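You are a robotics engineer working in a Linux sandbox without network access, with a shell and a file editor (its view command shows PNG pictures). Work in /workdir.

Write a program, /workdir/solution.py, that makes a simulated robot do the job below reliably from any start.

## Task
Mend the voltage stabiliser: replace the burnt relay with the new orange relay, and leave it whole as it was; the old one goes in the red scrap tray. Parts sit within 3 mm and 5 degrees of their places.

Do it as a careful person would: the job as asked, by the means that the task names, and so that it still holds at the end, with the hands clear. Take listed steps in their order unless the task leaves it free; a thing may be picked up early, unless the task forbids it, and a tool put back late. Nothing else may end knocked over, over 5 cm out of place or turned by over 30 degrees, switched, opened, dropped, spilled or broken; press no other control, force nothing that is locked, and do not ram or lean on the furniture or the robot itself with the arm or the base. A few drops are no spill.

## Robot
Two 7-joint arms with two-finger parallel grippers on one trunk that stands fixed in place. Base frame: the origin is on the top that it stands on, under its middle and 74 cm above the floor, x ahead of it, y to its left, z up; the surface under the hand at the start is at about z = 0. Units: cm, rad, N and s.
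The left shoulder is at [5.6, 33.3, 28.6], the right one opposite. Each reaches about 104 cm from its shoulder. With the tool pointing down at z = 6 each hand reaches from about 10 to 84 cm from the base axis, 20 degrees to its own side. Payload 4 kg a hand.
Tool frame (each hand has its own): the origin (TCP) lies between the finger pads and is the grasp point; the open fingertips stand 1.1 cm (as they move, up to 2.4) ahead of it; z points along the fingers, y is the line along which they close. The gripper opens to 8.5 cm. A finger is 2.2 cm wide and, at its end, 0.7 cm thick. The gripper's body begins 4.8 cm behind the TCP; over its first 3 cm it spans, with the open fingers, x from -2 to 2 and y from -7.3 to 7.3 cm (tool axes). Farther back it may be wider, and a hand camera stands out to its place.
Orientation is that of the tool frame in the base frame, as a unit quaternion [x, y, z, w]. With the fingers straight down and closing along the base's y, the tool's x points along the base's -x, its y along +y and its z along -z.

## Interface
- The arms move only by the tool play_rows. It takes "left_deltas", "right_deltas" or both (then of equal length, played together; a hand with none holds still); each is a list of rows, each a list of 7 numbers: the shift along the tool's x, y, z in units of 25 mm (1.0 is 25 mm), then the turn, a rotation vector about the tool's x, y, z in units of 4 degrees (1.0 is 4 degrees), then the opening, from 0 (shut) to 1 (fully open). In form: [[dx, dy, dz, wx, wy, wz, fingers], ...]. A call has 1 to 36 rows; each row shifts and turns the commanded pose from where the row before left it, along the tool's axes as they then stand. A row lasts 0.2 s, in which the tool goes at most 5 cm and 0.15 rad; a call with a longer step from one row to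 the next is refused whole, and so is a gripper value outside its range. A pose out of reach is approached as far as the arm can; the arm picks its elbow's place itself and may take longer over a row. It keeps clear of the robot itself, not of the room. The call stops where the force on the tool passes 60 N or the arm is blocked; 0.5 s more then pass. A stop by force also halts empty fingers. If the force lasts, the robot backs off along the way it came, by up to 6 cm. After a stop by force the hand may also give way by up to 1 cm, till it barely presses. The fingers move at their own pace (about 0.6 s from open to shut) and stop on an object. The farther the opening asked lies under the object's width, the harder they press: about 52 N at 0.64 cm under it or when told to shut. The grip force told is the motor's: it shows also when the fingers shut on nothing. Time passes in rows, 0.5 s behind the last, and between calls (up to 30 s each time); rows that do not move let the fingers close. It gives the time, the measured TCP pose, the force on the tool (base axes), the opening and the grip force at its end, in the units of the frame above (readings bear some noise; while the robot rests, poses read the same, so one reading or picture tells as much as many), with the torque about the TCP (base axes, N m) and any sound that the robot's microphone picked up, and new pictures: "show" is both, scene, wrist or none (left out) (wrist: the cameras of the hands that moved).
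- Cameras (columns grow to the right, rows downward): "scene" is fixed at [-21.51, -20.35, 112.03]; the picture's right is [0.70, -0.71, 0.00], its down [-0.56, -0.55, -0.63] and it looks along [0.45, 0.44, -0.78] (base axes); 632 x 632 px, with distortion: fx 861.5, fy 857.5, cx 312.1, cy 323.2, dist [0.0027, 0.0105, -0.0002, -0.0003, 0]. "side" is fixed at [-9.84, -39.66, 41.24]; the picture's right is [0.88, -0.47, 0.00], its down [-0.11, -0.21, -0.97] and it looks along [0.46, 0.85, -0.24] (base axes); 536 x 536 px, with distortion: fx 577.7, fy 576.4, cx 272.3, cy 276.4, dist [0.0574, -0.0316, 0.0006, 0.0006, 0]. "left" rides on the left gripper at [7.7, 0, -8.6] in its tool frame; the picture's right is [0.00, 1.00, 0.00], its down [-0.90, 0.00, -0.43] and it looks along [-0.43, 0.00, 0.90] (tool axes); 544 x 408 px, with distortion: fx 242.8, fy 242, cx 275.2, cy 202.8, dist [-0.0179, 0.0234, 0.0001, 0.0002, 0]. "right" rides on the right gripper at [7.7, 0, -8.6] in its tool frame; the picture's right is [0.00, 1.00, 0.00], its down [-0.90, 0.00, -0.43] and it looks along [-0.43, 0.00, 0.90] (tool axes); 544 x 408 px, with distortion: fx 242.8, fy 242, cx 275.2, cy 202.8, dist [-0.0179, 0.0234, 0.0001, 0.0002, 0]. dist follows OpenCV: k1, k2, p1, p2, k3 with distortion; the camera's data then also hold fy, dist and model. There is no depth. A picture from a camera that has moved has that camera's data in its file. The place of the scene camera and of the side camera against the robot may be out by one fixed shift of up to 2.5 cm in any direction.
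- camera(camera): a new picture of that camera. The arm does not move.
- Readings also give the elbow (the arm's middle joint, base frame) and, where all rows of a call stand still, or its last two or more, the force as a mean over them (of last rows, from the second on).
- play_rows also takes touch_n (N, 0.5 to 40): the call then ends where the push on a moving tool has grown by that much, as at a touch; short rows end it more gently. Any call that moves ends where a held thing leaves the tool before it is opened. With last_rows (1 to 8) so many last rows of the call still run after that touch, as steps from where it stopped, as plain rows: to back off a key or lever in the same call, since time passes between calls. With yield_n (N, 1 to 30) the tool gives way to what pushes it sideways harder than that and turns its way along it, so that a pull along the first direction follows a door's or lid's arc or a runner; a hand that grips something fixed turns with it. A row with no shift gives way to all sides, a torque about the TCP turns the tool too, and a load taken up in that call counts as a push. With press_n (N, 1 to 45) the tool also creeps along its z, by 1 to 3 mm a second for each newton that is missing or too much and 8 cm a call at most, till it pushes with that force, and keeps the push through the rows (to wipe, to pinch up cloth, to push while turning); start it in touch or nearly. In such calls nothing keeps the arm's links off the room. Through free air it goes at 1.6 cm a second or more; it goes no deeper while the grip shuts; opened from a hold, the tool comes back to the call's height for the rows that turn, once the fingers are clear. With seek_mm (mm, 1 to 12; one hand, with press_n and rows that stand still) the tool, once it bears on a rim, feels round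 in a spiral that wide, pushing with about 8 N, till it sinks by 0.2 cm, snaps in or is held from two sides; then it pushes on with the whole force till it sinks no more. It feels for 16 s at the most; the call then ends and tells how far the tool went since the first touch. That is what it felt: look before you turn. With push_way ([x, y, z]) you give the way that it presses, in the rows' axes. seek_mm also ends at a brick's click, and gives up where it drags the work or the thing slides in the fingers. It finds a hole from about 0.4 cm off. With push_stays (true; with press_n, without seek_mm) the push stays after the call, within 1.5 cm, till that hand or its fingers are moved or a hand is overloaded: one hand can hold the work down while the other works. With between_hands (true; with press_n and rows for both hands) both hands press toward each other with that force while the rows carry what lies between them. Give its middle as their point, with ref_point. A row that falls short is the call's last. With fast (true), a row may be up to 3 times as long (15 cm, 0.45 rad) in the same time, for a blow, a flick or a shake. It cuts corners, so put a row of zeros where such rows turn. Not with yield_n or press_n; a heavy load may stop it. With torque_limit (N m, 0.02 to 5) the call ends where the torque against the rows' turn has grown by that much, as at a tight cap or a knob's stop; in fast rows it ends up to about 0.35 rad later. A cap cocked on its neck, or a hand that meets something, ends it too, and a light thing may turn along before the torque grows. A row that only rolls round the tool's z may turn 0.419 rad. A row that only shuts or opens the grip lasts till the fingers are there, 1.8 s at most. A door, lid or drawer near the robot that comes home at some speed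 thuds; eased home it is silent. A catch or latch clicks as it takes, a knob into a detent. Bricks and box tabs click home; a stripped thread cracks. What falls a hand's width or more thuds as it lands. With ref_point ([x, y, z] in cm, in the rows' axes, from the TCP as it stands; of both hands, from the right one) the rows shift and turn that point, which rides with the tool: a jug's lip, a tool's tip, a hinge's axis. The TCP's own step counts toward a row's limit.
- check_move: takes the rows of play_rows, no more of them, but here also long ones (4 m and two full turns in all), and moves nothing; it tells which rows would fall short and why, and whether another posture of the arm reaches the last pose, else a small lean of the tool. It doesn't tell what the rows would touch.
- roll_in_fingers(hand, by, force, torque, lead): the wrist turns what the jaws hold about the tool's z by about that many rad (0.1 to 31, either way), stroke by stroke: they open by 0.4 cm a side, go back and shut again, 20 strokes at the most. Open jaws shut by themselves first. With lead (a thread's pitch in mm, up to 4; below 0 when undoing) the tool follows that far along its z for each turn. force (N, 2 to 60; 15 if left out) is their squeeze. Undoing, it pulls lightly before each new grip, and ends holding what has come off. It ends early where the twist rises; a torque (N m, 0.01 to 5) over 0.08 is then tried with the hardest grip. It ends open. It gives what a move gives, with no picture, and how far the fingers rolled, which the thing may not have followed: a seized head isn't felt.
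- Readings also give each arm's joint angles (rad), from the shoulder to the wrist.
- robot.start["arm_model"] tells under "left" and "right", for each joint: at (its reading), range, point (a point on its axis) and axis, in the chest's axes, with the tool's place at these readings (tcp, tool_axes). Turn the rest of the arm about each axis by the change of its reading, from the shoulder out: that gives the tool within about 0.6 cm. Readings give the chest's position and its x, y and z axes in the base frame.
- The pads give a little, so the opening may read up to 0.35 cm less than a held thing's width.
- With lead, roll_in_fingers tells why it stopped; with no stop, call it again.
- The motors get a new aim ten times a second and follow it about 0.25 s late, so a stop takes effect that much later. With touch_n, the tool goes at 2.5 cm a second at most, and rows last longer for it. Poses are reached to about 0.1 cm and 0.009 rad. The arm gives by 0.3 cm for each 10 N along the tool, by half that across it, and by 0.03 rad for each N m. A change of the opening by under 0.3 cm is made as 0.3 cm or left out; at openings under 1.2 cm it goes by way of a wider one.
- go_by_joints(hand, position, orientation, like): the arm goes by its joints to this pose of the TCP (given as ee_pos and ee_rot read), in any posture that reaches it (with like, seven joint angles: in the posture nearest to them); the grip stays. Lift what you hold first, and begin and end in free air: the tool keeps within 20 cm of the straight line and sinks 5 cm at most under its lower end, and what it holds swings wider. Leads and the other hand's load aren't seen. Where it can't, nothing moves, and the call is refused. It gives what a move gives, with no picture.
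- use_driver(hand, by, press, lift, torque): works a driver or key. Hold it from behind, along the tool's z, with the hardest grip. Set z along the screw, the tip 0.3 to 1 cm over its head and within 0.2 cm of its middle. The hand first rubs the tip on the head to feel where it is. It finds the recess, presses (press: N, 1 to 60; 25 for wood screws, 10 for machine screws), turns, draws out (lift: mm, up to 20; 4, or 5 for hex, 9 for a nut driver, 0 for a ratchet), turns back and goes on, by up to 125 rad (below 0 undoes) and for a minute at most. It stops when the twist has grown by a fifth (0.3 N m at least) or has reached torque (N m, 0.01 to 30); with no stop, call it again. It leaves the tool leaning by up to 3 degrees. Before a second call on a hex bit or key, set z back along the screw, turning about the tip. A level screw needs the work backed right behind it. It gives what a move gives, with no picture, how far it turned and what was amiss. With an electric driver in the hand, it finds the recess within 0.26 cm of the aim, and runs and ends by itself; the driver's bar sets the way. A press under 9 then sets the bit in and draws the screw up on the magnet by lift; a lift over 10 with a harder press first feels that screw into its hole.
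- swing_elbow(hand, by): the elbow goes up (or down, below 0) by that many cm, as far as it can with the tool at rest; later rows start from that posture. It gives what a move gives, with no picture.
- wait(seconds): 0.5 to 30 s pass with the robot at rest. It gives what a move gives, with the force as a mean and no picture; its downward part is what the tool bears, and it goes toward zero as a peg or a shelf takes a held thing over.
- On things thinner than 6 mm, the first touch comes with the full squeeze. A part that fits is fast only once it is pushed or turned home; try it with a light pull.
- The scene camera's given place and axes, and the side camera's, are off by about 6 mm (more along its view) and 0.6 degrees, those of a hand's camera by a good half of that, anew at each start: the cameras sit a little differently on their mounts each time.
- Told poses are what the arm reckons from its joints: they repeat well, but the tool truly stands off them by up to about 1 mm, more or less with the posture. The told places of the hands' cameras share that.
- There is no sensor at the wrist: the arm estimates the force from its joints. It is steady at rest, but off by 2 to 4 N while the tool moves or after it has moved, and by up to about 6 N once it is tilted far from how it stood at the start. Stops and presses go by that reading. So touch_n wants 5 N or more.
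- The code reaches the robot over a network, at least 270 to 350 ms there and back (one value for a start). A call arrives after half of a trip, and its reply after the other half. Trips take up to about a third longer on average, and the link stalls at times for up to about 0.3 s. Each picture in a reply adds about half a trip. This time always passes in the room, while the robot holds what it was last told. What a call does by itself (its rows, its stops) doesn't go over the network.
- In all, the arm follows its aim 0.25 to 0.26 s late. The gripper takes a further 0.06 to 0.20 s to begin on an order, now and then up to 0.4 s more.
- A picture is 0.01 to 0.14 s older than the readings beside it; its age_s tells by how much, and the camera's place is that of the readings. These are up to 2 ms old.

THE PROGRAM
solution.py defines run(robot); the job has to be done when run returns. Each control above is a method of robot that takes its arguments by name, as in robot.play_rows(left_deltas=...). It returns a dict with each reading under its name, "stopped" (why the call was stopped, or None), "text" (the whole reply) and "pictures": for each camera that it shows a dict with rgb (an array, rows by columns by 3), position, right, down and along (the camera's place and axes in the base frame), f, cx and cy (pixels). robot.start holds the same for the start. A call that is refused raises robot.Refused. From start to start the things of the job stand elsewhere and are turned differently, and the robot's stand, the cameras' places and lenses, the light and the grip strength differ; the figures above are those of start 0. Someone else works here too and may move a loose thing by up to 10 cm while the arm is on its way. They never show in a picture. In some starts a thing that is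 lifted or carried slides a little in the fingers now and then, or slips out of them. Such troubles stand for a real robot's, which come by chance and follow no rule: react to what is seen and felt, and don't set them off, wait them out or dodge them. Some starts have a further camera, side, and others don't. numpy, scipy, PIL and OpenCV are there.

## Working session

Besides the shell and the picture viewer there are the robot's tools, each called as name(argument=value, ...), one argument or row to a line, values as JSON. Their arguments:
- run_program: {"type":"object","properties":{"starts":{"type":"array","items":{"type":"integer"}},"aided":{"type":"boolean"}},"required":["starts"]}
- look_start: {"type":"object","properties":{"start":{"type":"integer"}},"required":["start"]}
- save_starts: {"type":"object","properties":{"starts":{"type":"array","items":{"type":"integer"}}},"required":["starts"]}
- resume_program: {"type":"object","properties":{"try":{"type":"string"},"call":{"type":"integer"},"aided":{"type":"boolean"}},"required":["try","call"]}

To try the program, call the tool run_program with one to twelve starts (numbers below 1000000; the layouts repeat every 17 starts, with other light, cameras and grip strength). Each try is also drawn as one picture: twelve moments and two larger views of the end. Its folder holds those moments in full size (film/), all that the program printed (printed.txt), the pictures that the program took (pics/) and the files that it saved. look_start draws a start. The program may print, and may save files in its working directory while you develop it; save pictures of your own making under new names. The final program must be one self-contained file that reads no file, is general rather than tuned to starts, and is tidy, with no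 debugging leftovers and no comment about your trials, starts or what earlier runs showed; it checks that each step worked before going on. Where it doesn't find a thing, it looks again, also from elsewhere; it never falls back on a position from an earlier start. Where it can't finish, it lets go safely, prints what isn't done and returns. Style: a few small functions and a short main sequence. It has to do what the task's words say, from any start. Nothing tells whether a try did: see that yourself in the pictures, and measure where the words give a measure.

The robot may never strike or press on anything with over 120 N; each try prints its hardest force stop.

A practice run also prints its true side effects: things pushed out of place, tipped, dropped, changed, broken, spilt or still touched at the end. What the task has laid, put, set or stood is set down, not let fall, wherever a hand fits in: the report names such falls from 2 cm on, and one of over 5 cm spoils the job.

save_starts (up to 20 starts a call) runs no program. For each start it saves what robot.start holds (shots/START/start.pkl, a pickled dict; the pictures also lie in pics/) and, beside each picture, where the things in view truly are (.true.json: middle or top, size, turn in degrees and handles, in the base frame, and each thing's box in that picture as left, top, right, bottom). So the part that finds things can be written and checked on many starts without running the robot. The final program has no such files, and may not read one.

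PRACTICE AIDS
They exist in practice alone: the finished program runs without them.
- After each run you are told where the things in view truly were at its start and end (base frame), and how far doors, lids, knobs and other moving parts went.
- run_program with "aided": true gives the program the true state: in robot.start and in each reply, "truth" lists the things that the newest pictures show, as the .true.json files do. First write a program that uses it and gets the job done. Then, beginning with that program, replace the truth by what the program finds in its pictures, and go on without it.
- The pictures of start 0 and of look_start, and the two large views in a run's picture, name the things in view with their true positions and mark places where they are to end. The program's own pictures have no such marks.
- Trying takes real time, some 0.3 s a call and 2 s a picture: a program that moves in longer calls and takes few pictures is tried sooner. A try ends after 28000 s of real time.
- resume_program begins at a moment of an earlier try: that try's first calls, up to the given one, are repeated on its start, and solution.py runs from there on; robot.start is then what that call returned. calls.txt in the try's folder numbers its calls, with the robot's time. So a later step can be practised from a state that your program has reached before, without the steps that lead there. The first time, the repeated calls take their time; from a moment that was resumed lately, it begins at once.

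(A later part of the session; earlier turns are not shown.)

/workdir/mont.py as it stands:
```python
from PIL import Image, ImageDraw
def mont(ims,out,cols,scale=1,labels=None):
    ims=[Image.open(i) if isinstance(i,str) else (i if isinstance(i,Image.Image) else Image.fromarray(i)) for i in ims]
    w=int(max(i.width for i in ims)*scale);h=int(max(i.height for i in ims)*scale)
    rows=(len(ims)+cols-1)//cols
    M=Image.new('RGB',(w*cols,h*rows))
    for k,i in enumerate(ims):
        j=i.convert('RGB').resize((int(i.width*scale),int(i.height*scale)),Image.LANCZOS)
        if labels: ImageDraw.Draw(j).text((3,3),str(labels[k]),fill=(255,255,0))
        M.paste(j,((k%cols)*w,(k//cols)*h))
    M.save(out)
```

```bash
cd /workdir && sed -n 790,1112p solution.py
```

```text
        """Where a thing may rest: on or beside the bare table and, if it is a part, on other things."""
        heights, cells = self.room().heights, np.s_[::thing.grid, ::thing.grid]
        if near is None:
            open_cells = ndimage.distance_transform_edt(~self.bare) < (5 if thing.holds else 12)
            return CELLS[cells][open_cells[cells]]
        close = norm(CELLS[..., :2] - near[:2, 3], axis=-1) < 18
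        layers = [(heights < 8, 0.0)]
        if thing.holds:
            on_case = footprint(self.where(STABILISER) @ shift(*CASE[0]), CASE[1], 3)
            layers += [(heights < 8, 2.0), *((on_case, level) for level in (5.0, 7.4, 9.5, 11.5))]
        return np.vstack([CELLS[cells][(close & layer)[cells]] + (0, 0, level) for layer, level in layers])

    def vacant(self, thing, poses):
        """For each pose, whether a part can be there: outside the case and the other parts."""
        if not thing.holds:
            return np.ones(len(poses), bool)
        work = self.where(STABILISER)
        inside = np.abs(ball_places(inv(work) @ poses, np.array(thing.balls)) - CASE[0]) < np.divide(CASE[1], 2)
        filled = (SOCKETS[:, 0] != self.seats[NEW][0, 3]) | bool(self.seated - {COVER})
        others = np.vstack([apply(work, SOCKETS[filled]),
                            *(pose[:3, 3] for part, pose in self.loose.items() if part.holds)])
        return ~inside.all(axis=2).any(axis=1) & (norm(poses[:, None, :3, 3] - others, axis=2) > 2.4).all(axis=1)

    def fits(self, thing, views, rest, places, tries, play):
        poses = placed(spun([rest], thing.degrees), places)
        fits = find(views, thing, poses[self.vacant(thing, poses)], tries, play)
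        return [(score, pose) for score, pose in fits if self.vacant(thing, pose[None])[0]]

    def guesses(self, thing, views, places):
        """A few poses at which the views show something like the thing, the likeliest first."""
        fits, poses = [], []
        for rest in thing.rests[:3]:
            fits += self.fits(thing, views, rest, coloured(views, thing, rest, places), 12,
                              ANYHOW if places[:, 2].any() else ON_ITS_LEVEL)
        for score, pose in sorted(fits, key=lambda fit: -fit[0]):
            if score > 0.2 and all(apart(pose, other)[0] > 2.5 for other in poses):
                poses.append(pose)
        return poses[:3]

    def inspect(self, thing, guess, earlier_views):
        """Fit a thing, in whichever way it rests, to close pictures from two sides."""
        point = apply(guess, thing.fine["point"].mean(axis=0))
        views = [self.close_view(point, twist, 21 if thing.holds else 25) for twist in (1.3, -1.3)]
        if thing is STABILISER:
            return self.calibrate(views, earlier_views, guess)
        fits, below = [], (*guess[:2, 3], TRAY_FLOOR * self.in_tray(guess))
        for index, rest in enumerate(thing.rests):
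            for place, play, doubt in ((below, ON_ITS_LEVEL, 0.0), ((guess - rest)[:3, 3], ANYHOW, 0.12)):
                fits += [(score - doubt - 0.1 * (index > 2), pose)
                         for score, pose in self.fits(thing, views, rest, around(place, 2, 1), 8, play)]
        return best(fits)

    def calibrate(self, views, earlier_views, guess):
        """Fit the stabiliser together with the camera's mount, from places all along its row of relays."""
        fits = []
        for along in np.arange(-6, 6.1, 0.5):
            self.arm.mount_error = np.zeros(6)
            pose = refine(views, STABILISER.rough, guess @ shift(along), WITH_MOUNT, (1.2, 0.6))
            pose = refine(earlier_views + views, STABILISER.fine, pose, WITH_MOUNT, (0.4, 0.4))
            score, pose = best(match(views, STABILISER, way_round) for way_round in spun_in_place(pose, 180))
            doubt = 0.01 * beyond(np.abs(self.arm.mount_error / WITH_MOUNT[6:]), 2.0).sum()
            fits.append((score - doubt, pose, self.arm.mount_error))
        score, pose, self.arm.mount_error = best(fits)
        return score, pose

    def locate(self, thing):
        """Seek a thing about the place where it was lost, or else all over the table."""
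        near = next(self.searches[thing]) if thing in self.searches else None
        if near is None:
            views = self.overview or self.survey()
        else:
            views = [self.close_view(np.array([*near[:2, 3], 7]), twist, 29) for twist in (-1.4, 0, 1.4)]
        fits = []
        for guess in self.guesses(thing, views, self.places(thing, near)):
            fits.append(self.inspect(thing, guess, views))
            if fits[-1][0] > thing.found + 0.15:
                break
        score, pose = best(fits)
        if score < thing.found:
            raise Lost(thing, None, "was not found")
        if thing is COVER and near is not None and pose[2, 2] > 0.9 and pose[:, 0] @ near[:, 0] < 0:
            pose = pose @ turn(z=np.pi)  # its two ends look alike
        self.note(thing, pose)

    def check(self, thing):
        """Look at a thing from where the hand is, and give its corrected pose."""
        if thing in self.seated:
            return self.check(STABILISER) @ self.seats[thing]
        expected, views = self.loose[thing], [self.arm.look(self.loose)]
        turns = spun_in_place(expected, 90 if thing is NEW and expected[2, 2] > 0.99 else 360)
        fits = [match(views, thing, guess) for guess in placed(turns, around((0, 0, 0), 0.7, 0.7))]
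        pose = max(fits, key=lambda fit: fit[0] - 0.08 * apart(fit[1], expected)[0])[1]
        if not shows(views, thing, pose, 0.2, thing.there):
            raise Lost(thing, expected, "is not where it was")
        self.loose[thing] = pose
        return pose

    def confirm(self, thing):
        """Make sure that a thing has stayed as it was while the hand came close."""
        thing = STABILISER if thing in self.seated else thing
        views = [self.arm.look(self.loose)]
        if not shows(views, thing, self.loose[thing], 0.4, thing.close):
            raise Lost(thing, self.loose[thing], "has moved")


# ---------------------------------------------------------------- handling the parts

def pick(bench, part, goals, penalties=0.0):
    """Take a part up in a grip that suits the goals."""
    arm, at = bench.arm, bench.where(part)
    arm.unwind(bench.room())
    grip, width = choose_grip(arm, bench.room(without=[part]), part, at, goals, penalties)
    up, back = (1.0, HOVER) if part is COVER else (HOVER, 0.0)
    arm.travel(bench.room(), shift(z=up) @ at @ grip @ shift(z=-back))
    at, expected = bench.check(part), at
    if apart(at, expected)[1] > 0.4:
        raise Trouble(f"the {part.name} is turned")
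    arm.fingers(width + (1.2 if part in bench.seated else 2.0))
    arm.follow([shift(z=up - 1) @ at @ grip @ shift(z=-back), at @ grip], 1.0, touch_n=10)
    if apart(arm.pose(), at @ grip)[0] > 0.5:
        raise Lost(part, at, "did not go between the fingers")
    bench.confirm(part)
    arm.fingers(0)
    if abs(arm.read("opening") - width) > 0.6:
        raise Lost(part, at, "is not properly between the fingers")
    arm.part, arm.in_hand, arm.width, arm.sounds = part, inv(grip), width, []
    pull_free(bench, part)


def pull_free(bench, part):
    """Lift the held part slowly, or with a short tug if it sits so tight that the stabiliser comes along."""
    arm = bench.arm
    bench.loose.pop(part, None)
    for height, step in ((2.2, 0.25), (2.8, 3.0)):
        try:
            arm.rise(height, step)
        finally:
            if arm.last_heard("pop", "snap"):
                bench.seated.discard(part)
        if arm.read("ft_force")[2] > -20:
            bench.seated.discard(part)
            arm.rise(HOVER - height)
            return
        arm.rise(-height, 0.25)
    arm.let_go()
    raise Trouble(f"the {part.name} does not come free")


def bring(bench, part, goals, penalties=0.0):
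    """Bring a part over the best of the goals, and give that goal's index."""
    arm = bench.arm
    if arm.part is not part:
        pick(bench, part, goals, penalties)
    return arm.travel_to_best(bench.room(), goals @ inv(arm.in_hand), penalties, HOVER)


def set_down(bench, goal):
    """Lower the held part by feel, as it may have slid in the fingers, and let it go."""
    arm, part = bench.arm, bench.arm.part
    tool = goal @ inv(arm.in_hand)
    if arm.follow([shift(z=HOVER - 1) @ tool, shift(z=3.3) @ tool], 1.0, touch_n=8):
        raise Trouble(f"something is under the {part.name}")
    if not arm.follow([shift(z=-2.3) @ tool], 0.16, touch_n=6):
        raise Trouble(f"nothing bears the {part.name}")
    bench.loose[part] = goal
    arm.let_go()


def free_spots(bench, room, part, rest, next_goals, next_penalties):
    """Poses on the table for a part, with the cost of leaving it there and later taking it on."""
    goals, penalties = room.spots(part, rest)
    radius = norm(goals[:, :2, 3] - bench.arm.shoulder[:2], axis=1)
    penalties += 0.1 * (apart(goals, bench.seat(part))[0] + beyond(28.0, radius) + beyond(16.0, goals[:, 0, 3]))
    for other, pose in bench.loose.items():
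        if other.holds and other is not part:
            penalties += 0.1 * beyond(18.0, apart(goals, pose)[0])
    penalties += onward_cost(bench.arm, room, part, goals, next_goals, next_penalties)
    return goals[penalties < UNFIT], penalties[penalties < UNFIT]


def put_aside(bench, part):
    """Put a part on the table: upright if the hand can turn it that far in one go, or else ready for that."""
    room, later_room = bench.room(without=[part]), bench.room(without=[part, *bench.seated])
    upright = free_spots(bench, later_room, part, part.rests[0], bench.seat(part)[None], 0.0)
    lying = [free_spots(bench, room, part, rest, *upright) for rest in part.rests if abs(rest[2, 2]) < 0.5]
    goals, penalties = map(np.concatenate, zip(upright, *lying))
    set_down(bench, goals[bring(bench, part, goals, penalties - penalties.min(initial=UNFIT))])
    bench.check(part)


def push_home(bench, part):
    """Push the held part into its seat, feeling about for it if need be. Tells whether it snapped in."""
    arm = bench.arm
    tool = bench.check(STABILISER) @ bench.seats[part] @ inv(arm.in_hand)
    if arm.follow([shift(z=HOVER - 1) @ tool, shift(z=2.2) @ tool], 1.0, touch_n=8):
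        return False
    bench.confirm(STABILISER)
    arm.sounds = []
    arm.follow([shift(z=-0.3) @ tool], 0.15, touch_n=8)
    touch = arm.pose()[2, 3] - tool[2, 3]
    arm.press(45)
    if not arm.last_heard("snap", "pop"):
        arm.ease_off()
        arm.follow([shift(z=touch + 0.6) @ tool], 0.5)
        arm.press(40, seek_mm=4)
        arm.press(45)
    arm.ease_off()
    return arm.last_heard("snap", "pop")


# ---------------------------------------------------------------- the job

def look_around(bench, work):
    """The arms take turns to seek the work; the one on its side then does the job."""
    if work not in bench.loose and bench.surveys % 3 == 0:
        bench.change_arms()
    if bench.where(work)[1, 3] * bench.arm.outward < 0:
        bench.change_arms()
        bench.forget(work, bench.where(work))
    for thing in (work, TRAY, NEW):
        bench.where(thing)


def stand_on_table(bench, part):
    for _ in range(5):
        if bench.arm.part is not part and np.allclose(bench.where(part)[2], part.rests[0][2], atol=0.1):
            return
        put_aside(bench, part)
    raise Trouble(f"the {part.name} does not stand")


def single_out(bench, part):
    """The burnt relay is the one whose top is not orange."""
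    view = bench.close_view(apply(bench.where(STABILISER), BOARD[0]), 0.0, 22)
    tops = [apply(bench.where(STABILISER), around(socket + (0, -0.2, 1.7), 0.6, 0.3)) for socket in SOCKETS]
    orange = np.array([np.median(view.strength(points, ORANGE)) for points in tops])
    burnt = orange < (orange.min() + orange.max()) / 2 - 0.1
    if burnt.sum() != 1:
        raise Lost(part, bench.where(STABILISER), "does not stand out")
    bench.seats[part] = bench.seats[NEW] = shift(*SOCKETS[burnt][0])


def scrap(bench, part):
    if bench.arm.part is not part and bench.in_tray(bench.where(part)):
        if bench.arm.mishaps_near(bench.where(part)) > 2:
            return print(f"The {part.name} has fallen into the tray and cannot be taken up again.")
    in_tray = spun([shift(z=TRAY_FLOOR) @ rest for rest in part.rests], 30)
    index = bring(bench, part, bench.where(TRAY) @ in_tray)
    tray = bench.check(TRAY)
    set_down(bench, tray @ in_tray[index])
    if apart(bench.check(TRAY), tray)[0] > 2:
        raise Lost(part, tray, "may have missed the tray")


def fit(bench, part):
    if bench.arm.part is not part:
        if bench.arm.mishaps_near(bench.where(part)) > 1:
            put_aside(bench, part)
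        stand_on_table(bench, part)
    bring(bench, part, bench.seat(part)[None])
    if not push_home(bench, part):
        raise Trouble(f"the {part.name} did not snap in")
    bench.arm.let_go()
    if not bench.arm.last_heard("snap", "pop"):
        raise Lost(part, bench.seat(part), "came loose again")
    bench.seated.add(part)


def recover(bench, trouble):
    """Get clear after trouble, and put down what is held unless only its goal has to be found again."""
    arm = bench.arm
    arm.mishaps.append(arm.pose())
    if isinstance(trouble, Lost):
        bench.forget(trouble.thing, trouble.near)
    if not arm.part:
        return arm.let_go()
    arm.back_off()
    if not isinstance(trouble, Lost):
        arm.unwind(bench.room())
        put_aside(bench, arm.part)


def empty_hand(arm):
    """Lower what is held until something bears it, let go and get clear."""
    with suppress(Lost):
        if arm.part:
            arm.rise(2 - arm.pose()[2, 3], 0.3, touch_n=6)
    arm.let_go()


def attempt(bench, step, thing):
    """Try a step again after each trouble, up to a limit. Tells whether it worked."""
    trouble = None
    for _ in range(20):
        try:
            if trouble:
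                recover(bench, trouble)
            step(bench, thing)
            return True
        except (Trouble, bench.arm.robot.Refused) as error:
            trouble = error
            print(f"Trouble: {error}.")
    empty_hand(bench.arm)
    return False


STEPS = [("find the stabiliser, the tray and the new relay", look_around, STABILISER),
         ("stand the new relay on its pins", stand_on_table, NEW),
         ("take the cover off", stand_on_table, COVER),
         ("find the burnt relay", single_out, BURNT),
         ("put the burnt relay in the scrap tray", scrap, BURNT),
         ("plug the new relay in", fit, NEW),
         ("put the cover back", fit, COVER)]


def run(robot):
    bench, undone = Bench(robot), []
    for text, step, thing in STEPS:
        stuck = undone and BURNT in bench.seated
        if stuck or not attempt(bench, step, thing):
            undone.append(text)
    bench.arm.back_off()
    print(f"Not done: {'; '.join(undone)}." if undone else "The stabiliser is mended.")
```

```bash
cd /workdir && (cd dev; cat 10_geometry.py 15_things.py 20_vision.py 30_room.py 40_arm.py 50_bench.py 60_job.py | grep -v '# DEV$') > tmp/cur_final.py; diff old/final_058.py tmp/cur_final.py; cat dev/x_cov.py dev/x_tru.py dev/90_dev.py; ls data; ls runs/058_start312 runs/058_start312/pics | head -30
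```

```text
4a5
> from collections import deque
136a138,142
> def rests(*ways):
>     """Poses from heights and degrees of tilt about x and y."""
>     return [shift(z=height) @ turn(*np.radians(tilt)) for height, *tilt in ways]
> 
> 
148c154
<     rests: list  # its poses at rest on the table, upright first and the rare ones from the fourth on
---
>     rests: list  # its poses at rest on the table, upright first
149a156,157
>     usual: int = 1  # how many of the rests a search begins with
>     doubt: float = 0.12  # the likeness taken off a fit that does not rest squarely on the table
181,182c189
<     rests=[shift(z=z) @ turn(*np.radians(tilt)) for z, *tilt in
<            ((2.6, 0, 0), (1.2, 90, 0), (1.2, -90, 0), (1.4, 0, 90), (1.4, 0, -90), (1.7, 180, 0))],
---
>     rests=rests((2.6, 0, 0), (1.2, 90, 0), (1.2, -90, 0), (1.4, 0, 90), (1.4, 0, -90), (1.7, 180, 0)), usual=3,
191,192c198,199
<     strength=-1.02, found=0.6, there=0.37, close=0.15, grid=1, degrees=20,
<     rests=[shift(z=z) @ turn(np.radians(tilt)) for z, tilt in ((6.5, 0), (3.1, 90), (1.25, 138.5))],
---
>     strength=-1.02, found=0.6, there=0.37, close=0.15, doubt=0.04, grid=1, degrees=20,
>     rests=rests((6.5, 0, 0), (3.1, 90, 0), (1.25, 138.5, 0), (8.1, 0, 90), (8.1, 0, -90)), usual=4,
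194,195c201,205
<     holds=((shift(), (7.0, 1.4, 2.0), 1.32, 0),
<            *((shift(x, 0, -5.9) @ turn(np.pi), (0.2, 9, 9), 0.65, 10) for x in (-8, 8))),
---
>     holds=((shift(), (7.0, 1.4, 2.0), 1.32, 0),  # the handle, then the end walls, long walls and corners
>            *((shift(x, 0, -5.9) @ turn(np.pi), (0.2, 9, 9), 0.65, 10) for x in (-8, 8)),
>            *((shift(0, y, -6.1) @ turn(np.pi), (9, 0.2, 9), 0.8, 10) for y in (-3, 3)),
>            *((flat(7.2 * x, 2.6 * y, heading((x, y)), -3.75) @ turn(y=np.pi / 2), (5.5, 9, 9), 0.8, 10)
>              for x, y in product((-1, 1), repeat=2))),
363a374,380
> def best_roll(views, pose):
>     """Fit the cover from all rolls about the long axis of its hood, whose outline they hardly change."""
>     middle = shift(*HOOD[0])
>     return best(match(views, COVER, pose @ middle @ turn(roll) @ inv(middle), ANYHOW)
>                 for roll in np.radians(range(0, 360, 10)))
> 
> 
716a734
>         self.false_leads = deque(maxlen=12)  # where a close look has lately shown that it is not
803c821
<         """For each pose, whether a part can be there: outside the case and the other parts."""
---
>         """For each pose, whether a part can be there: outside the table, the case and the other parts."""
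807c825,826
<         inside = np.abs(ball_places(inv(work) @ poses, np.array(thing.balls)) - CASE[0]) < np.divide(CASE[1], 2)
---
>         outline = ball_places(inv(work) @ poses, thing.rough["point"][::5])
>         sunk = (np.abs(outline - CASE[0]) < np.divide(CASE[1], 2) - 0.6).all(axis=2) | (outline[..., 2] < -0.6)
809,811c828,830
<         others = np.vstack([apply(work, SOCKETS[filled]),
<                             *(pose[:3, 3] for part, pose in self.loose.items() if part.holds)])
<         return ~inside.all(axis=2).any(axis=1) & (norm(poses[:, None, :3, 3] - others, axis=2) > 2.4).all(axis=1)
---
>         taken = np.vstack([apply(work, SOCKETS[filled]), *self.false_leads,
>                            *(pose[:3, 3] for part, pose in self.loose.items() if part.holds)])
>         return ~sunk.any(axis=1) & (norm(poses[:, None, :3, 3] - taken, axis=2) > 2.4).all(axis=1)
821c840
<         for rest in thing.rests[:3]:
---
>         for rest in thing.rests[:thing.usual]:
835c854,857
<         fits, below = [], (*guess[:2, 3], TRAY_FLOOR * self.in_tray(guess))
---
>         if thing is COVER:
>             guess = best_roll(views, guess)[1]
>         below = (*guess[:2, 3], TRAY_FLOOR * self.in_tray(guess))
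>         ways = [(shift(*-guess[:3, 3]) @ guess, guess[:3, 3], ANYHOW, thing.doubt)]
837,840c859,862
<             for place, play, doubt in ((below, ON_ITS_LEVEL, 0.0), ((guess - rest)[:3, 3], ANYHOW, 0.12)):
<                 fits += [(score - doubt - 0.1 * (index > 2), pose)
<                          for score, pose in self.fits(thing, views, rest, around(place, 2, 1), 8, play)]
<         return best(fits)
---
>             rare = 0.1 * (index >= thing.usual)
>             ways += [(rest, below, ON_ITS_LEVEL, rare), (rest, (guess - rest)[:3, 3], ANYHOW, rare + thing.doubt)]
>         return best((score - doubt, pose) for rest, place, play, doubt in ways
>                     for score, pose in self.fits(thing, views, rest, around(place, 2, 1), 8, play))
866a889,890
>             if fits[-1][0] < thing.found - 0.12:
>                 self.false_leads.append(guess[:3, 3])
869a894
>         self.false_leads.clear()


# DEV harness: lets the cover fall near the case's edge, to practise the recovery
STEPS[1:] = [STEPS[2], STEPS[-1]] * 2
_run = run
def run(robot):
    rng = np.random.default_rng(int(robot.start['pictures']['left']['f'] * 1000) + 1)
    play = robot.play_rows; st = dict(armed=True)
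    global attempt
    _att = attempt
    def attempt(bench, step, thing):
        st['armed'] = True; st['d'] = rng.uniform(3, 11)
        return _att(bench, step, thing)
    def play_rows(**k):
        b = BENCH[0]; arm = b.arm; key = arm.side + '_deltas'
        if st['armed'] and arm.part is COVER and key in k and len(k) == 1 and STABILISER in b.loose:
            rows, P = k[key], arm.pose(); seat = b.seat(COVER)[:2, 3]; side = norm(P[:2, 3] - seat) > st['d']
            for n, r in enumerate(rows):
                P = P @ shift(*np.multiply(r[:3], 2.5)) @ turn(*np.radians(r[3:6]) * 4)
                if (norm(P[:2, 3] - seat) > st['d']) != side:
                    st['armed'] = False; wide = (arm.read('opening') + 0.8) / 8.5
                    play(**{key: (rows[:n + 1] + [[0] * 6 + [wide]] * 3)[:36]})
                    r = play(**{key: [[0] * 7]}); r['stopped'] = 'left the tool'; log('DROP')
                    return r
        return play(**k)
    robot.play_rows = play_rows
    _run(robot)


# DEV harness: records views of the fallen cover and goes on from its true pose
_locate, _check, _confirm = Bench.locate, Bench.check, Bench.confirm
def _rec(kind, first, pose):
    with open('cover.txt', 'a') as o: builtins.print(json.dumps(dict(kind=kind, shots=list(range(first, SHOT[0])), pose=pose.tolist())), file=o)
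def locate(self, thing):
    if thing is not COVER: return _locate(self, thing)
    first = SHOT[0]; near = next(self.searches[thing])
    if near is None: near = next(self.searches[thing])
    views = [self.close_view(np.array([*near[:2, 3], 7]), twist, 29) for twist in (-1.4, 0, 1.4)]
    k = KNOWN['clear cover']; c = np.array(k['centre'])
    views += [self.close_view(c + (0.7, -0.6, 0), twist, d) for twist, d in ((1.3, 21), (0, 21), (-1.3, 21))]
    k = KNOWN['clear cover']; C = []
    for phi in np.radians(range(0, 360, 5)):
        R_ = turn(*np.radians(k['tilt']) * np.array([np.cos(phi), np.sin(phi)]))
        yaws = [np.radians(k['yaw']) - heading(R_[:, 0])] if abs(R_[2, 0]) < 0.9 else np.radians(range(0, 360, 3))
        C += [shift(*k['centre']) @ turn(z=y) @ R_ @ shift(z=2.72) for y in yaws]
    C = np.array(C); sc = np.mean([likeness([v], COVER.fine, C, 0.3) for v in views], axis=0); pose = C[sc.argmax()]
    if k['tilt'] < 2 and abs(pose[2, 3] - 6.5) < 0.2: pose = flat(*pose[:2, 3], heading(pose[:, 0]), 6.5)
    report('inspect', thing, sc.max(), pose); _rec('locate', first, pose)
    self.note(thing, pose)
def _by_truth(self, kind):
    first = SHOT[0]; v = self.arm.look(self.loose); P = self.loose[COVER]
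    off = KNOWN['clear cover']['centre'] - apply(P, (0, 0, -2.72))
    report(kind, COVER, likeness([v], COVER.fine, (shift(*off[:2]) @ P)[None], 0.3)[0], P)
    if norm(off) > 0.9: raise Lost(COVER, P, "is not where it was")
    _rec(kind, first, shift(*off[:2]) @ P)
    return shift(*off[:2]) @ P
def check(self, thing):
    if thing is not COVER or thing in self.seated: return _check(self, thing)
    self.loose[COVER] = _by_truth(self, 'check'); return self.loose[COVER]
def confirm(self, thing):
    if thing is not COVER or thing in self.seated: return _confirm(self, thing)
    _by_truth(self, 'confirm')
Bench.locate, Bench.check, Bench.confirm = locate, check, confirm


# DEV harness: logging only
import json, sys, time, builtins
np.set_printoptions(precision=2, suppress=True, linewidth=200)
def log(*a):
    with open('log.txt', 'a') as f: builtins.print(*a, file=f)
def print(*a):
    log('!!', *a); builtins.print(*a)
KNOWN = {}
TRUE = {'stabiliser': 'voltage stabiliser', 'scrap tray': 'red scrap tray', 'new relay': 'orange relay', 'burnt relay': 'burnt relay', 'cover': 'clear cover'}
def note_truth(r):
    T = r.get('truth') or []
    for x in sorted(T, key=lambda x: x['name'] != 'voltage stabiliser'):
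        n = x['name']
        if 'centre' not in x or len(x.get('size', [])) < 3 or n not in TRUE.values(): continue
        if n == 'orange relay':
            s = KNOWN.get('voltage stabiliser')
            if 8.9 < x['centre'][2] < 9.3 and (s is None or 4 < norm(np.subtract(x['centre'], s['centre'])[:2]) < 6): continue
        KNOWN[n] = {k: x.get(k) for k in ('centre', 'yaw', 'tilt')}
def report(tag, thing, score, pose):
    x = KNOWN.get(TRUE[thing.name]); e = ''
    if x and pose is not None:
        c = apply(pose, (0, 0, {'cover': -2.7, 'stabiliser': 3.9, 'scrap tray': 1.5}.get(thing.name, -0.43)))
        e = f"err {c - x['centre']} yaw {np.degrees(wrap(heading(pose[:, 0]) - np.radians(x['yaw']))):.1f} tilt {np.degrees(np.arccos(np.clip(pose[2, 2], -1, 1))):.0f}/{x['tilt']}"
    log(f'{tag} #{SHOT[0] - 1}', thing.name, round(score, 2), None if pose is None else pose[:3, 3], e)
SHOT = [0]
def _look(self, known):
    r = self.robot.camera(camera=self.side); note_truth(r); SHOT[0] += 1
    f = sys._getframe(1); tags = []
    while f and len(tags) < 3:
        if f.f_code.co_name[0] != '<': tags.append(f.f_code.co_name)
        f = f.f_back
    with open('meta.txt', 'a') as o: builtins.print(json.dumps(dict(tag=' '.join(tags), side=self.side, tool=self.pose().tolist(), opening=self.read('opening'), mount=self.mount_error.tolist(), known=KNOWN, loose={t.name: p.tolist() for t, p in BENCH[0].loose.items()}, held=self.part and (self.pose() @ self.in_hand).tolist())), file=o)
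    if self.part and KNOWN: report('   held', self.part, 0, self.pose() @ self.in_hand)
    return View(self, r['pictures'][self.side], known)
Arm.look = _look
BENCH = [None]
_attempt = attempt
def attempt(bench, step, thing):
    BENCH[0] = bench
    log('==', step.__name__, thing.name, 't', bench.arm.reply.get('time'), 'cpu', round(time.process_time()))
    return _attempt(bench, step, thing)
_run0 = run
def run(robot):
    play = robot.play_rows
    def play_rows(**k):
        r = play(**k); arm = BENCH[0].arm; old = arm.reply; arm.reply = r
        with open('joints.txt', 'a') as o: builtins.print(r['time'], SHOT[0], arm.polar(arm.pose()), np.array(arm.read('joint angles')), r.get('heard') or '', r['stopped'] or '', file=o)
        arm.reply = old
        return r
    robot.play_rows = play_rows
    _run0(robot)
062_start11
062_start6
062_start8
runs/058_start312:
calls.txt
film.png
printed.txt
solution.pyls: cannot access 'runs/058_start312/pics': No such file or directory
```

```bash
cd /workdir && ls runs/062_start6 data/062_start6 | head -20; for s in 6 11; do echo "--- $s"; head -60 runs/062_start$s/log.txt | cut -c1-170; done; cat tmp/data.py tmp/cur.py tmp/loc.py; nproc
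```

```text
data/062_start6:
000_left.json
000_left.png
000_right.json
000_right.png
005_left.json
005_left.png
007_left.json
007_left.png
010_left.json
010_left.png
012_left.json
012_left.png
015_left.json
015_left.png
020_left.json
020_left.png
024_left.json
024_left.png
029_left.json
--- 6
== look_around stabiliser t 0.0 cpu 0
   guess #4 stabiliser 0.62 [20.38 13.99  0.  ] err [ 0.38 -0.31  0.  ] yaw 179.9 tilt 0/0
   guess #4 stabiliser 0.22 [20.13 18.33  0.  ] err [0.13 4.03 0.  ] yaw -173.7 tilt 0/0
   mount [0.04 0.11 0.7 ] [-0.5   0.07 -0.22]
inspect #6 stabiliser 0.86 [19.99 14.35  0.  ] err [-0.01  0.05  0.  ] yaw -179.8 tilt 0/0
   guess #6 scrap tray 0.92 [23.21 34.99  0.  ] err [-0.09 -0.01  0.  ] yaw 180.0 tilt 0/0
inspect #8 scrap tray 0.94 [23.09 35.06  0.  ] err [-0.21  0.06  0.  ] yaw -179.8 tilt 0/0
   guess #8 new relay 0.81 [32.95  0.74  1.2 ] err [ 0.1  -0.02  0.  ] yaw 0.1 tilt 90/90
inspect #10 new relay 0.86 [32.91  0.73  1.2 ] err [ 0.06 -0.02  0.  ] yaw 0.3 tilt 90/90
== stand_on_table cover t 106.0 cpu 32
   grip? 2.1 [23.31 -0.93 15.22 -0.68  0.  ] [34.  18.   6.5] [31.76 -0.49  8.22 -1.08  0.  ]
check #11 stabiliser 0.91 [19.98 14.35  0.  ] err [-0.02  0.05  0.  ] yaw -179.7 tilt 0/0
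confirm #12 stabiliser 0.57 [19.98 14.35  0.  ] err [-0.02  0.05  0.  ] yaw -179.7 tilt 0/0
DROP
!! Trouble: the cover has left the fingers.
inspect #18 cover 0.7 [37.35 16.27  1.24] err [-0.01  0.   -0.02] yaw 0.0 tilt 150/150
   grip? 37.8 [41.56 -0.65  7.56 -2.62 -0.09] [36.  28.   8.1] [27.62 -0.38 16.1  -1.03 -1.25]
check #19 cover 0.64 [37.35 16.27  1.24] err [-0.01  0.   -0.02] yaw 0.0 tilt 150/150
confirm #20 cover 0.31 [37.35 16.27  1.24] err [-0.01  0.   -0.02] yaw 0.0 tilt 150/150
   set [ 0.06  0.04 -0.02]
check #21 cover 0.42 [36.  28.   8.1] err [0.39 0.09 0.  ] yaw -179.0 tilt 90/90
   grip? 6.4 [30.91 -0.13  9.15 -2.23  0.52] [36.  30.   6.5] [29.99 -0.13  7.96 -1.7  -1.05]
   grip? 7.9 [30.91 -0.13  9.15  0.92 -0.52] [36.  20.   6.5] [32.86 -0.44  7.96  1.75  1.05]
   grip? 7.5 [30.99 -0.13  9.1  -2.23  0.61] [36.  30.   6.5] [29.99 -0.13  8.09 -1.7  -0.96]
   grip? 8.5 [30.83 -0.13  9.2   0.92 -0.44] [36.  20.   6.5] [32.87 -0.44  7.82  1.75  1.13]
   grip? 8.9 [30.99 -0.13  9.1   0.91 -0.61] [36.  20.   6.5] [32.85 -0.44  8.09  1.75  0.96]
   grip? 9.4 [31.06 -0.13  9.03 -2.23  0.7 ] [36.  30.   6.5] [30.   -0.13  8.2  -1.7  -0.87]
   grip? 10.0 [31.06 -0.13  9.03  0.91 -0.7 ] [36.  20.   6.5] [32.84 -0.44  8.2   1.75  0.87]
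   grip? 11.1 [30.83 -0.13  9.2  -2.22  0.44] [36.  30.   6.5] [29.98 -0.14  7.82 -1.7  -1.13]
   grip? 11.2 [30.73 -0.14  9.24  0.92 -0.35] [36.  22.   6.5] [32.07 -0.39  7.66  1.7   1.22]
   grip? 31.1 [25.8  -0.23 16.06 -0.56  0.  ] [36.  28.   8.1] [27.67 -0.29 16.06  0.03  0.  ]
   grip? 31.4 [30.35 -0.32 16.06  2.68 -0.  ] [34.  20.   8.1] [27.84 -0.32 16.06  0.06 -0.  ]
   grip? 17.4 [30.63 -0.14  9.28 -2.21  0.26] [36.  28.   8.1] [30.52 -0.13  9.28 -1.7   0.26]
   grip? 31.1 [30.35 -0.32 16.06 -0.46  0.  ] [36.  28.   8.1] [32.87 -0.29 16.06  0.02  0.  ]
   grip? 15.2 [30.63 -0.14  9.28  0.93 -0.26] [36.  22.   6.5] [32.07 -0.39  7.49  1.7   1.31]
   grip? 35.3 [29.43 -0.42  8.95  1.21  0.79] [36.  20.   8.1] [37.23 -0.58  8.95  1.89  0.79]
   grip? 31.4 [25.8  -0.23 16.06  2.59 -0.  ] [34.  28.   8.1] [28.03 -0.34 16.06 -2.54 -0.  ]
   grip? 18.0 [30.73 -0.14  9.24 -2.22  0.35] [36.  28.   8.1] [30.54 -0.13  9.24 -1.71  0.35]
   grip? 31.1 [25.75 -0.23 16.05 -0.56  0.09] [36.  28.   8.1] [27.61 -0.29 16.05  0.03  0.09]
   grip? 31.5 [25.75 -0.23 16.05  2.59 -0.09] [34.  28.   8.1] [27.98 -0.34 16.05 -2.54 -0.09]
   grip? 38.6 [29.4  -0.43  8.88  1.21  0.87] [36.  22.   8.1] [36.19 -0.54  8.88  1.85  0.87]
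   grip? 31.3 [25.69 -0.23 16.05 -0.56  0.17] [36.  28.   8.1] [27.54 -0.29 16.05  0.03  0.17]
   grip? 31.7 [25.69 -0.23 16.05  2.58 -0.17] [34.  28.   8.1] [26.73 -0.33 16.05 -2.81 -0.17]
   grip? 45.0 [29.43 -0.42  8.95 -1.93 -0.79] [36.  28.   8.1] [33.5  -0.38  8.95 -1.45 -0.79]
   grip? 31.5 [30.41 -0.32 16.05 -0.46 -0.09] [36.  28.   8.1] [31.9  -0.31 16.05 -0.22 -0.09]
   grip? 31.8 [25.64 -0.23 16.03  2.58 -0.26] [36.  20.   8.1] [30.75 -0.54 16.03 -2.86 -0.26]
   grip? 43.3 [29.38 -0.43  8.79  1.21  0.96] [36.  24.   8.1] [35.22 -0.49  8.79  1.8   0.96]
   grip? 31.6 [25.64 -0.23 16.03 -0.56  0.26] [36.  28.   8.1] [27.48 -0.29 16.03  0.03  0.26]
   grip? 31.9 [30.41 -0.32 16.05  2.68  0.09] [34.  20.   8.1] [27.78 -0.32 16.05  0.06  0.09]
   grip? 31.9 [30.47 -0.32 16.05 -0.46 -0.17] [32.  22.   8.1] [27.47 -0.24 16.05  2.59 -0.17]
   grip? 32.7 [30.47 -0.32 16.05  2.68  0.17] [34.  20.   8.1] [27.71 -0.32 16.05  0.06  0.17]
!! Trouble: the cover cannot be moved from where it seems to be.
!! Trouble: the left hand finds no way to its place.
!! Trouble: the left hand finds no way to its place.
!! Trouble: the left hand finds no way to its place.
!! Trouble: the left hand finds no way to its place.
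!! Trouble: the left hand finds no way to its place.
!! Not done: take the cover off; put the cover back; take the cover off; put the cover back.
--- 11
== look_around stabiliser t 0.0 cpu 0
   guess #4 stabiliser 0.68 [19.7  27.57  0.  ] err [-0.3  -0.23  0.  ] yaw 179.1 tilt 0/0
   guess #4 stabiliser 0.45 [20.43 32.3   0.  ] err [0.43 4.5  0.  ] yaw 179.3 tilt 0/0
   guess #4 stabiliser 0.39 [18.95 22.76  0.  ] err [-1.05 -5.04  0.  ] yaw 179.2 tilt 0/0
   guess #4 stabiliser 0.37 [28.71 26.2   0.  ] err [ 8.71 -1.6  -0.  ] yaw -1.1 tilt 0/0
   mount [-0.02 -0.45  0.06] [-0.14 -0.07  0.41]
inspect #6 stabiliser 0.86 [20.   27.68  0.  ] err [-0.   -0.12  0.  ] yaw 179.4 tilt 0/0
   guess #6 scrap tray 0.83 [23.28 44.92  0.  ] err [-0.02 -0.08  0.  ] yaw 179.8 tilt 0/0
   unwound [ 1.81 -0.67  1.9   1.95  0.16  1.42  2.21] [ 0.61 -0.01  0.01  1.89 -0.02  0.36  0.03]
inspect #8 scrap tray 0.9 [23.15 45.08  0.  ] err [-0.15  0.08  0.  ] yaw -0.6 tilt 0/0
   guess #8 new relay 0.72 [32.42 16.95  1.2 ] err [ 0.03 -0.12  0.  ] yaw 0.1 tilt 90/90
inspect #10 new relay 0.79 [32.36 16.87  1.2 ] err [-0.02 -0.2   0.  ] yaw 0.0 tilt 90/90
== stand_on_table cover t 121.2 cpu 33
   grip? 3.2 [15.06 -0.39 15.45 -1.33 -0.35] [34.  32.   6.5] [27.92 -0.05  8.45 -1.78 -0.35]
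check #11 stabiliser 0.84 [19.92 27.59  0.  ] err [-0.08 -0.21  0.  ] yaw 179.6 tilt 0/0
confirm #12 stabiliser 0.51 [19.92 27.59  0.  ] err [-0.08 -0.21  0.  ] yaw 179.6 tilt 0/0
DROP
!! Trouble: the cover has left the fingers.
inspect #18 cover 0.53 [38.39 27.68  1.18] err [ 0.01 -0.   -0.01] yaw 0.0 tilt 138/138
   grip? 34.2 [29.76 -0.43  6.76  0.26  0.09] [34.  32.   8.1] [28.38 -0.28 16.1   0.07  2.87]
   grip? 34.5 [29.76 -0.43  6.76 -2.88 -0.09] [34.  34.   8.1] [27.89 -0.21 16.1  -2.26 -0.59]
   grip? 35.2 [30.4  -0.19  8.35  1.59  0.79] [34.  34.   8.1] [25.69 -0.23  8.95 -1.34 -0.79]
   grip? 36.6 [29.96  0.11  6.76  2.86 -0.09] [30.   4.   8.1] [35.12 -0.7  16.1  -2.87 -2.6 ]
   grip? 37.5 [29.86  0.11  6.75 -0.28  0.17] [30.   4.   8.1] [35.19 -0.7  16.1  -2.58  0.13]
check #19 cover 0.54 [38.39 27.68  1.18] err [ 0.01 -0.   -0.01] yaw 0.0 tilt 138/138
confirm #20 cover 0.25 [38.39 27.68  1.18] err [ 0.01 -0.   -0.01] yaw 0.0 tilt 138/138
   set [-0.05  0.01  0.01]
check #21 cover 0.38 [30.   4.   8.1] err [ 0.15 -0.06  0.  ] yaw -179.0 tilt 90/90
   grip? 6.4 [38.09 -0.92  9.1   1.97  0.61] [34.  32.   6.5] [27.8  -0.07  8.09 -1.76 -0.96]
   grip? 10.5 [38.05 -0.92  9.15 -1.18 -0.52] [34.  30.   6.5] [28.28 -0.14  7.96  1.71  1.05]
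   grip? 7.5 [38.14 -0.92  9.03  1.97  0.7 ] [34.  32.   6.5] [27.81 -0.07  8.2  -1.76 -0.87]
   grip? 10.7 [38.09 -0.92  9.1  -1.17 -0.61] [34.  30.   6.5] [28.28 -0.14  8.09  1.71  0.96]
   grip? 8.7 [38.17 -0.93  8.96  1.97  0.79] [34.  32.   6.5] [27.83 -0.07  8.29 -1.77 -0.79]
   grip? 11.0 [38.14 -0.92  9.03 -1.17 -0.7 ] [34.  30.   6.5] [28.27 -0.14  8.2   1.71  0.87]
   grip? 9.6 [38.05 -0.92  9.15  1.97  0.52] [34.  30.   6.5] [28.01 -0.14  7.96 -1.69 -1.05]
   grip? 11.4 [37.99 -0.91  9.2  -1.18 -0.44] [34.  30.   6.5] [28.29 -0.15  7.82  1.72  1.13]
   grip? 10.0 [38.2  -0.93  8.88  1.98  0.87] [34.  32.   6.5] [27.84 -0.06  8.36 -1.77 -0.7 ]
   grip? 13.5 [38.17 -0.93  8.96 -1.17 -0.79] [34.  30.   6.5] [28.26 -0.14  8.29  1.71  0.79]
   grip? 31.7 [33.86 -0.81 16.06  0.28 -0.  ] [28.   4.   8.1] [34.53 -0.8  16.06 -0.24 -0.  ]
   grip? 12.2 [38.22 -0.93  8.8   1.98  0.96] [34.  32.   6.5] [28.17 -0.01  8.41  1.32 -0.61]
   grip? 32.4 [33.67 -0.81 16.03 -2.86 -0.26] [28.   4.   8.1] [34.34 -0.8  16.03  2.9  -0.26]
   grip? 33.4 [32.72 -0.71  8.95  1.76 -0.79] [30.   4.   8.1] [31.42 -0.75  8.95  2.06 -0.79]
   grip? 35.0 [32.72 -0.71  8.95 -1.38  0.79] [30.   4.   8.1] [32.87 -0.71  8.95 -1.38  0.79]
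   grip? 31.8 [33.79 -0.81 16.05  0.28  0.09] [28.   4.   8.1] [34.46 -0.8  16.05 -0.24  0.09]
   grip? 16.6 [37.93 -0.91  9.24 -1.18 -0.35] [34.  32.   6.5] [28.07 -0.08  7.66  1.65  1.22]
   grip? 32.7 [33.61 -0.81 16.01 -2.86 -0.35] [28.   4.   8.1] [34.28 -0.8  16.01  2.9  -0.35]
   grip? 31.8 [38.88 -0.77 16.06  0.24  0.  ] [28.   4.   8.1] [39.6  -0.84 16.06 -0.21  0.  ]
   grip? 16.4 [37.99 -0.91  9.2   1.96  0.44] [34.  36.   6.5] [28.05  0.07  7.82 -1.64 -1.13]
   grip? 33.1 [33.73 -0.81 16.05 -2.86 -0.17] [30.   4.   8.1] [33.28 -0.84 16.05 -2.57 -0.17]
   grip? 18.2 [37.87 -0.91  9.28 -1.19 -0.26] [28.   4.   8.1] [36.29 -0.95  9.28 -1.67 -0.26]
   grip? 31.9 [33.73 -0.81 16.05  0.28  0.17] [28.   4.   8.1] [34.4  -0.8  16.05 -0.24  0.17]
   grip? 40.8 [32.7  -0.71  8.88 -1.38  0.87] [34.  30.   8.1] [30.93 -0.35  8.88  1.66  0.87]
   grip? 40.8 [32.7  -0.71  8.88  1.76 -0.87] [30.   4.   8.1] [31.38 -0.75  8.88  2.06 -0.87]
   grip? 17.1 [38.23 -0.93  8.71  1.98  1.05] [34.  32.   6.5] [28.15 -0.02  8.44  1.32 -0.52]
   grip? 33.7 [33.79 -0.81 16.05 -2.86 -0.09] [30.   4.   8.1] [33.33 -0.83 16.05 -2.57 -0.09]
   grip? 32.1 [38.94 -0.77 16.05  0.24 -0.09] [28.   4.   8.1] [38.75 -0.82 16.05  0.03 -0.09]
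   grip? 18.2 [37.87 -0.91  9.28  1.95  0.26] [28.   4.   8.1] [36.29 -0.95  9.28  1.47  0.26]
   grip? 34.4 [33.86 -0.81 16.06 -2.86 -0.  ] [30.   4.   8.1] [33.39 -0.83 16.06 -2.57 -0.  ]
!! Trouble: the cover cannot be moved from where it seems to be.
!! Trouble: the left hand did not get to its place (stopped in row 5 (left hand): the arm was blocked (upper arm on something outside); the commanded pose is now the meas
import sys,glob,json,os; sys.path.insert(0,'/workdir')
import numpy as np, cv2
from mont import mont
def shots(r):
    fs=sorted(f for f in glob.glob(f'/workdir/data/{r}/*.png') if not os.path.basename(f).startswith('000') and ('left' in f or 'right' in f))
    out=[]
    if not glob.glob(f'/workdir/data/{r}/000*'): fs=fs[-len(open(f'/workdir/runs/{r}/meta.txt').readlines()):]
    for f,l in zip(fs,open(f'/workdir/runs/{r}/meta.txt')):
        m=json.loads(l); m['file']=f; m['run']=r; m['tool']=np.array(m['tool']); m['i']=len(out); out.append(m)
    return out
def picture(m):
    p=json.load(open(m['file'][:-3]+'json')); p['rgb']=cv2.imread(m['file'])[...,::-1].copy(); return p
RUNS=[os.path.basename(os.path.dirname(f)) for f in sorted(glob.glob('/workdir/runs/*/meta.txt')) if int(f.split('/')[-2][:3])>=12]
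def runs(*n): return [r for r in RUNS if int(r[:3]) in n]
import sys,types
src=''.join(open(f'/workdir/dev/{f}.py').read() for f in '10_geometry 15_things 20_vision 30_room 40_arm 50_bench 60_job'.split())
m=types.ModuleType('solution'); sys.modules['solution']=m; exec(compile(src,'cur','exec'),m.__dict__); m.report=m.log=lambda *a:None
import cur,time
from maps import *
from multiprocessing import Pool
def aim(ms):
    M=np.zeros((3,3)); r=np.zeros(3)
    for m in ms:
        T=m['tool']; o=apply(T,CAMERA); d=T[:3,:3]@unit(np.array([-.3,0,.95])); Q=np.eye(3)-np.outer(d,d); M+=Q; r+=Q@o
    return np.linalg.solve(M,r)
def groups(r):
    S=shots(r); G=[]; prev=None
    for m in S[9:]:
        k='i' if 'inspect' in m['tag'] else 's' if 'locate' in m['tag'] else None
        if k=='s' and prev!='s': G.append(([],[]))
        if k and G: G[-1][k=='i'].append(m)
        prev=k
    import re
    cov={int(x) for x in re.findall(r'inspect #(\d+) cover',open(f'/workdir/runs/{r}/log.txt').read())}
    return [(r,s_,i) for s_,i in G if i and i[-1]['i'] in cov]
def one(job):
    r,s_,ins=job; S=shots(r); b=Bench(R()); b.arm,b.idle_arm=b.idle_arm,b.arm
    h,b.bare=map_table([sview(m) for m in S[:5] if m['tag'].startswith('survey')]); b.heights=np.minimum(b.heights,h)
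    for n,p in s_[0]['loose'].items(): b.note(TH[n],np.array(p))
    b.seated={NEW}; K=ins[-1]['known']['clear cover']
    def e(P): return f"{norm(apply(P,(0,0,-2.7))-K['centre']):.1f}/{np.degrees(np.arccos(np.clip(P[2,2],-1,1))):.0f}" if P is not None else '-'
    views=[sview(m) for m in s_]; near=None if s_[0]['tag'].startswith('survey') else shift(*aim(s_))
    pairs=[ins[i:i+2] for i in range(0,len(ins)-1,2)]; out=f"{r[:3]} #{s_[0]['i']} {'S' if near is None else 'n'} t{K['tilt']}:"; t=time.time()
    for g in b.guesses(COVER,views,b.places(COVER,near)):
        pt=apply(g,COVER.fine['point'].mean(axis=0)); d,pr=min(((norm(aim(p)-pt),p) for p in pairs),key=lambda x:x[0])
        out+=f" | g {likeness(views,COVER.fine,g[None],.2)[0]:.2f} {e(g)}"
        if d<6:
            it=iter([sview(m) for m in pr]); b.close_view=lambda *a: next(it); sc,P=b.inspect(COVER,g,views); out+=f" -> {sc:.2f} {e(P)}{'*' if sc>COVER.found else ''}"
    return out+f" ({time.time()-t:.0f}s)"
if __name__=='__main__':
    J=[j for r in runs(*map(int,sys.argv[1:])) for j in groups(r)[:14]]
    with Pool(2) as P:
        for o in P.imap(one,J): print(o,flush=True)
2
```

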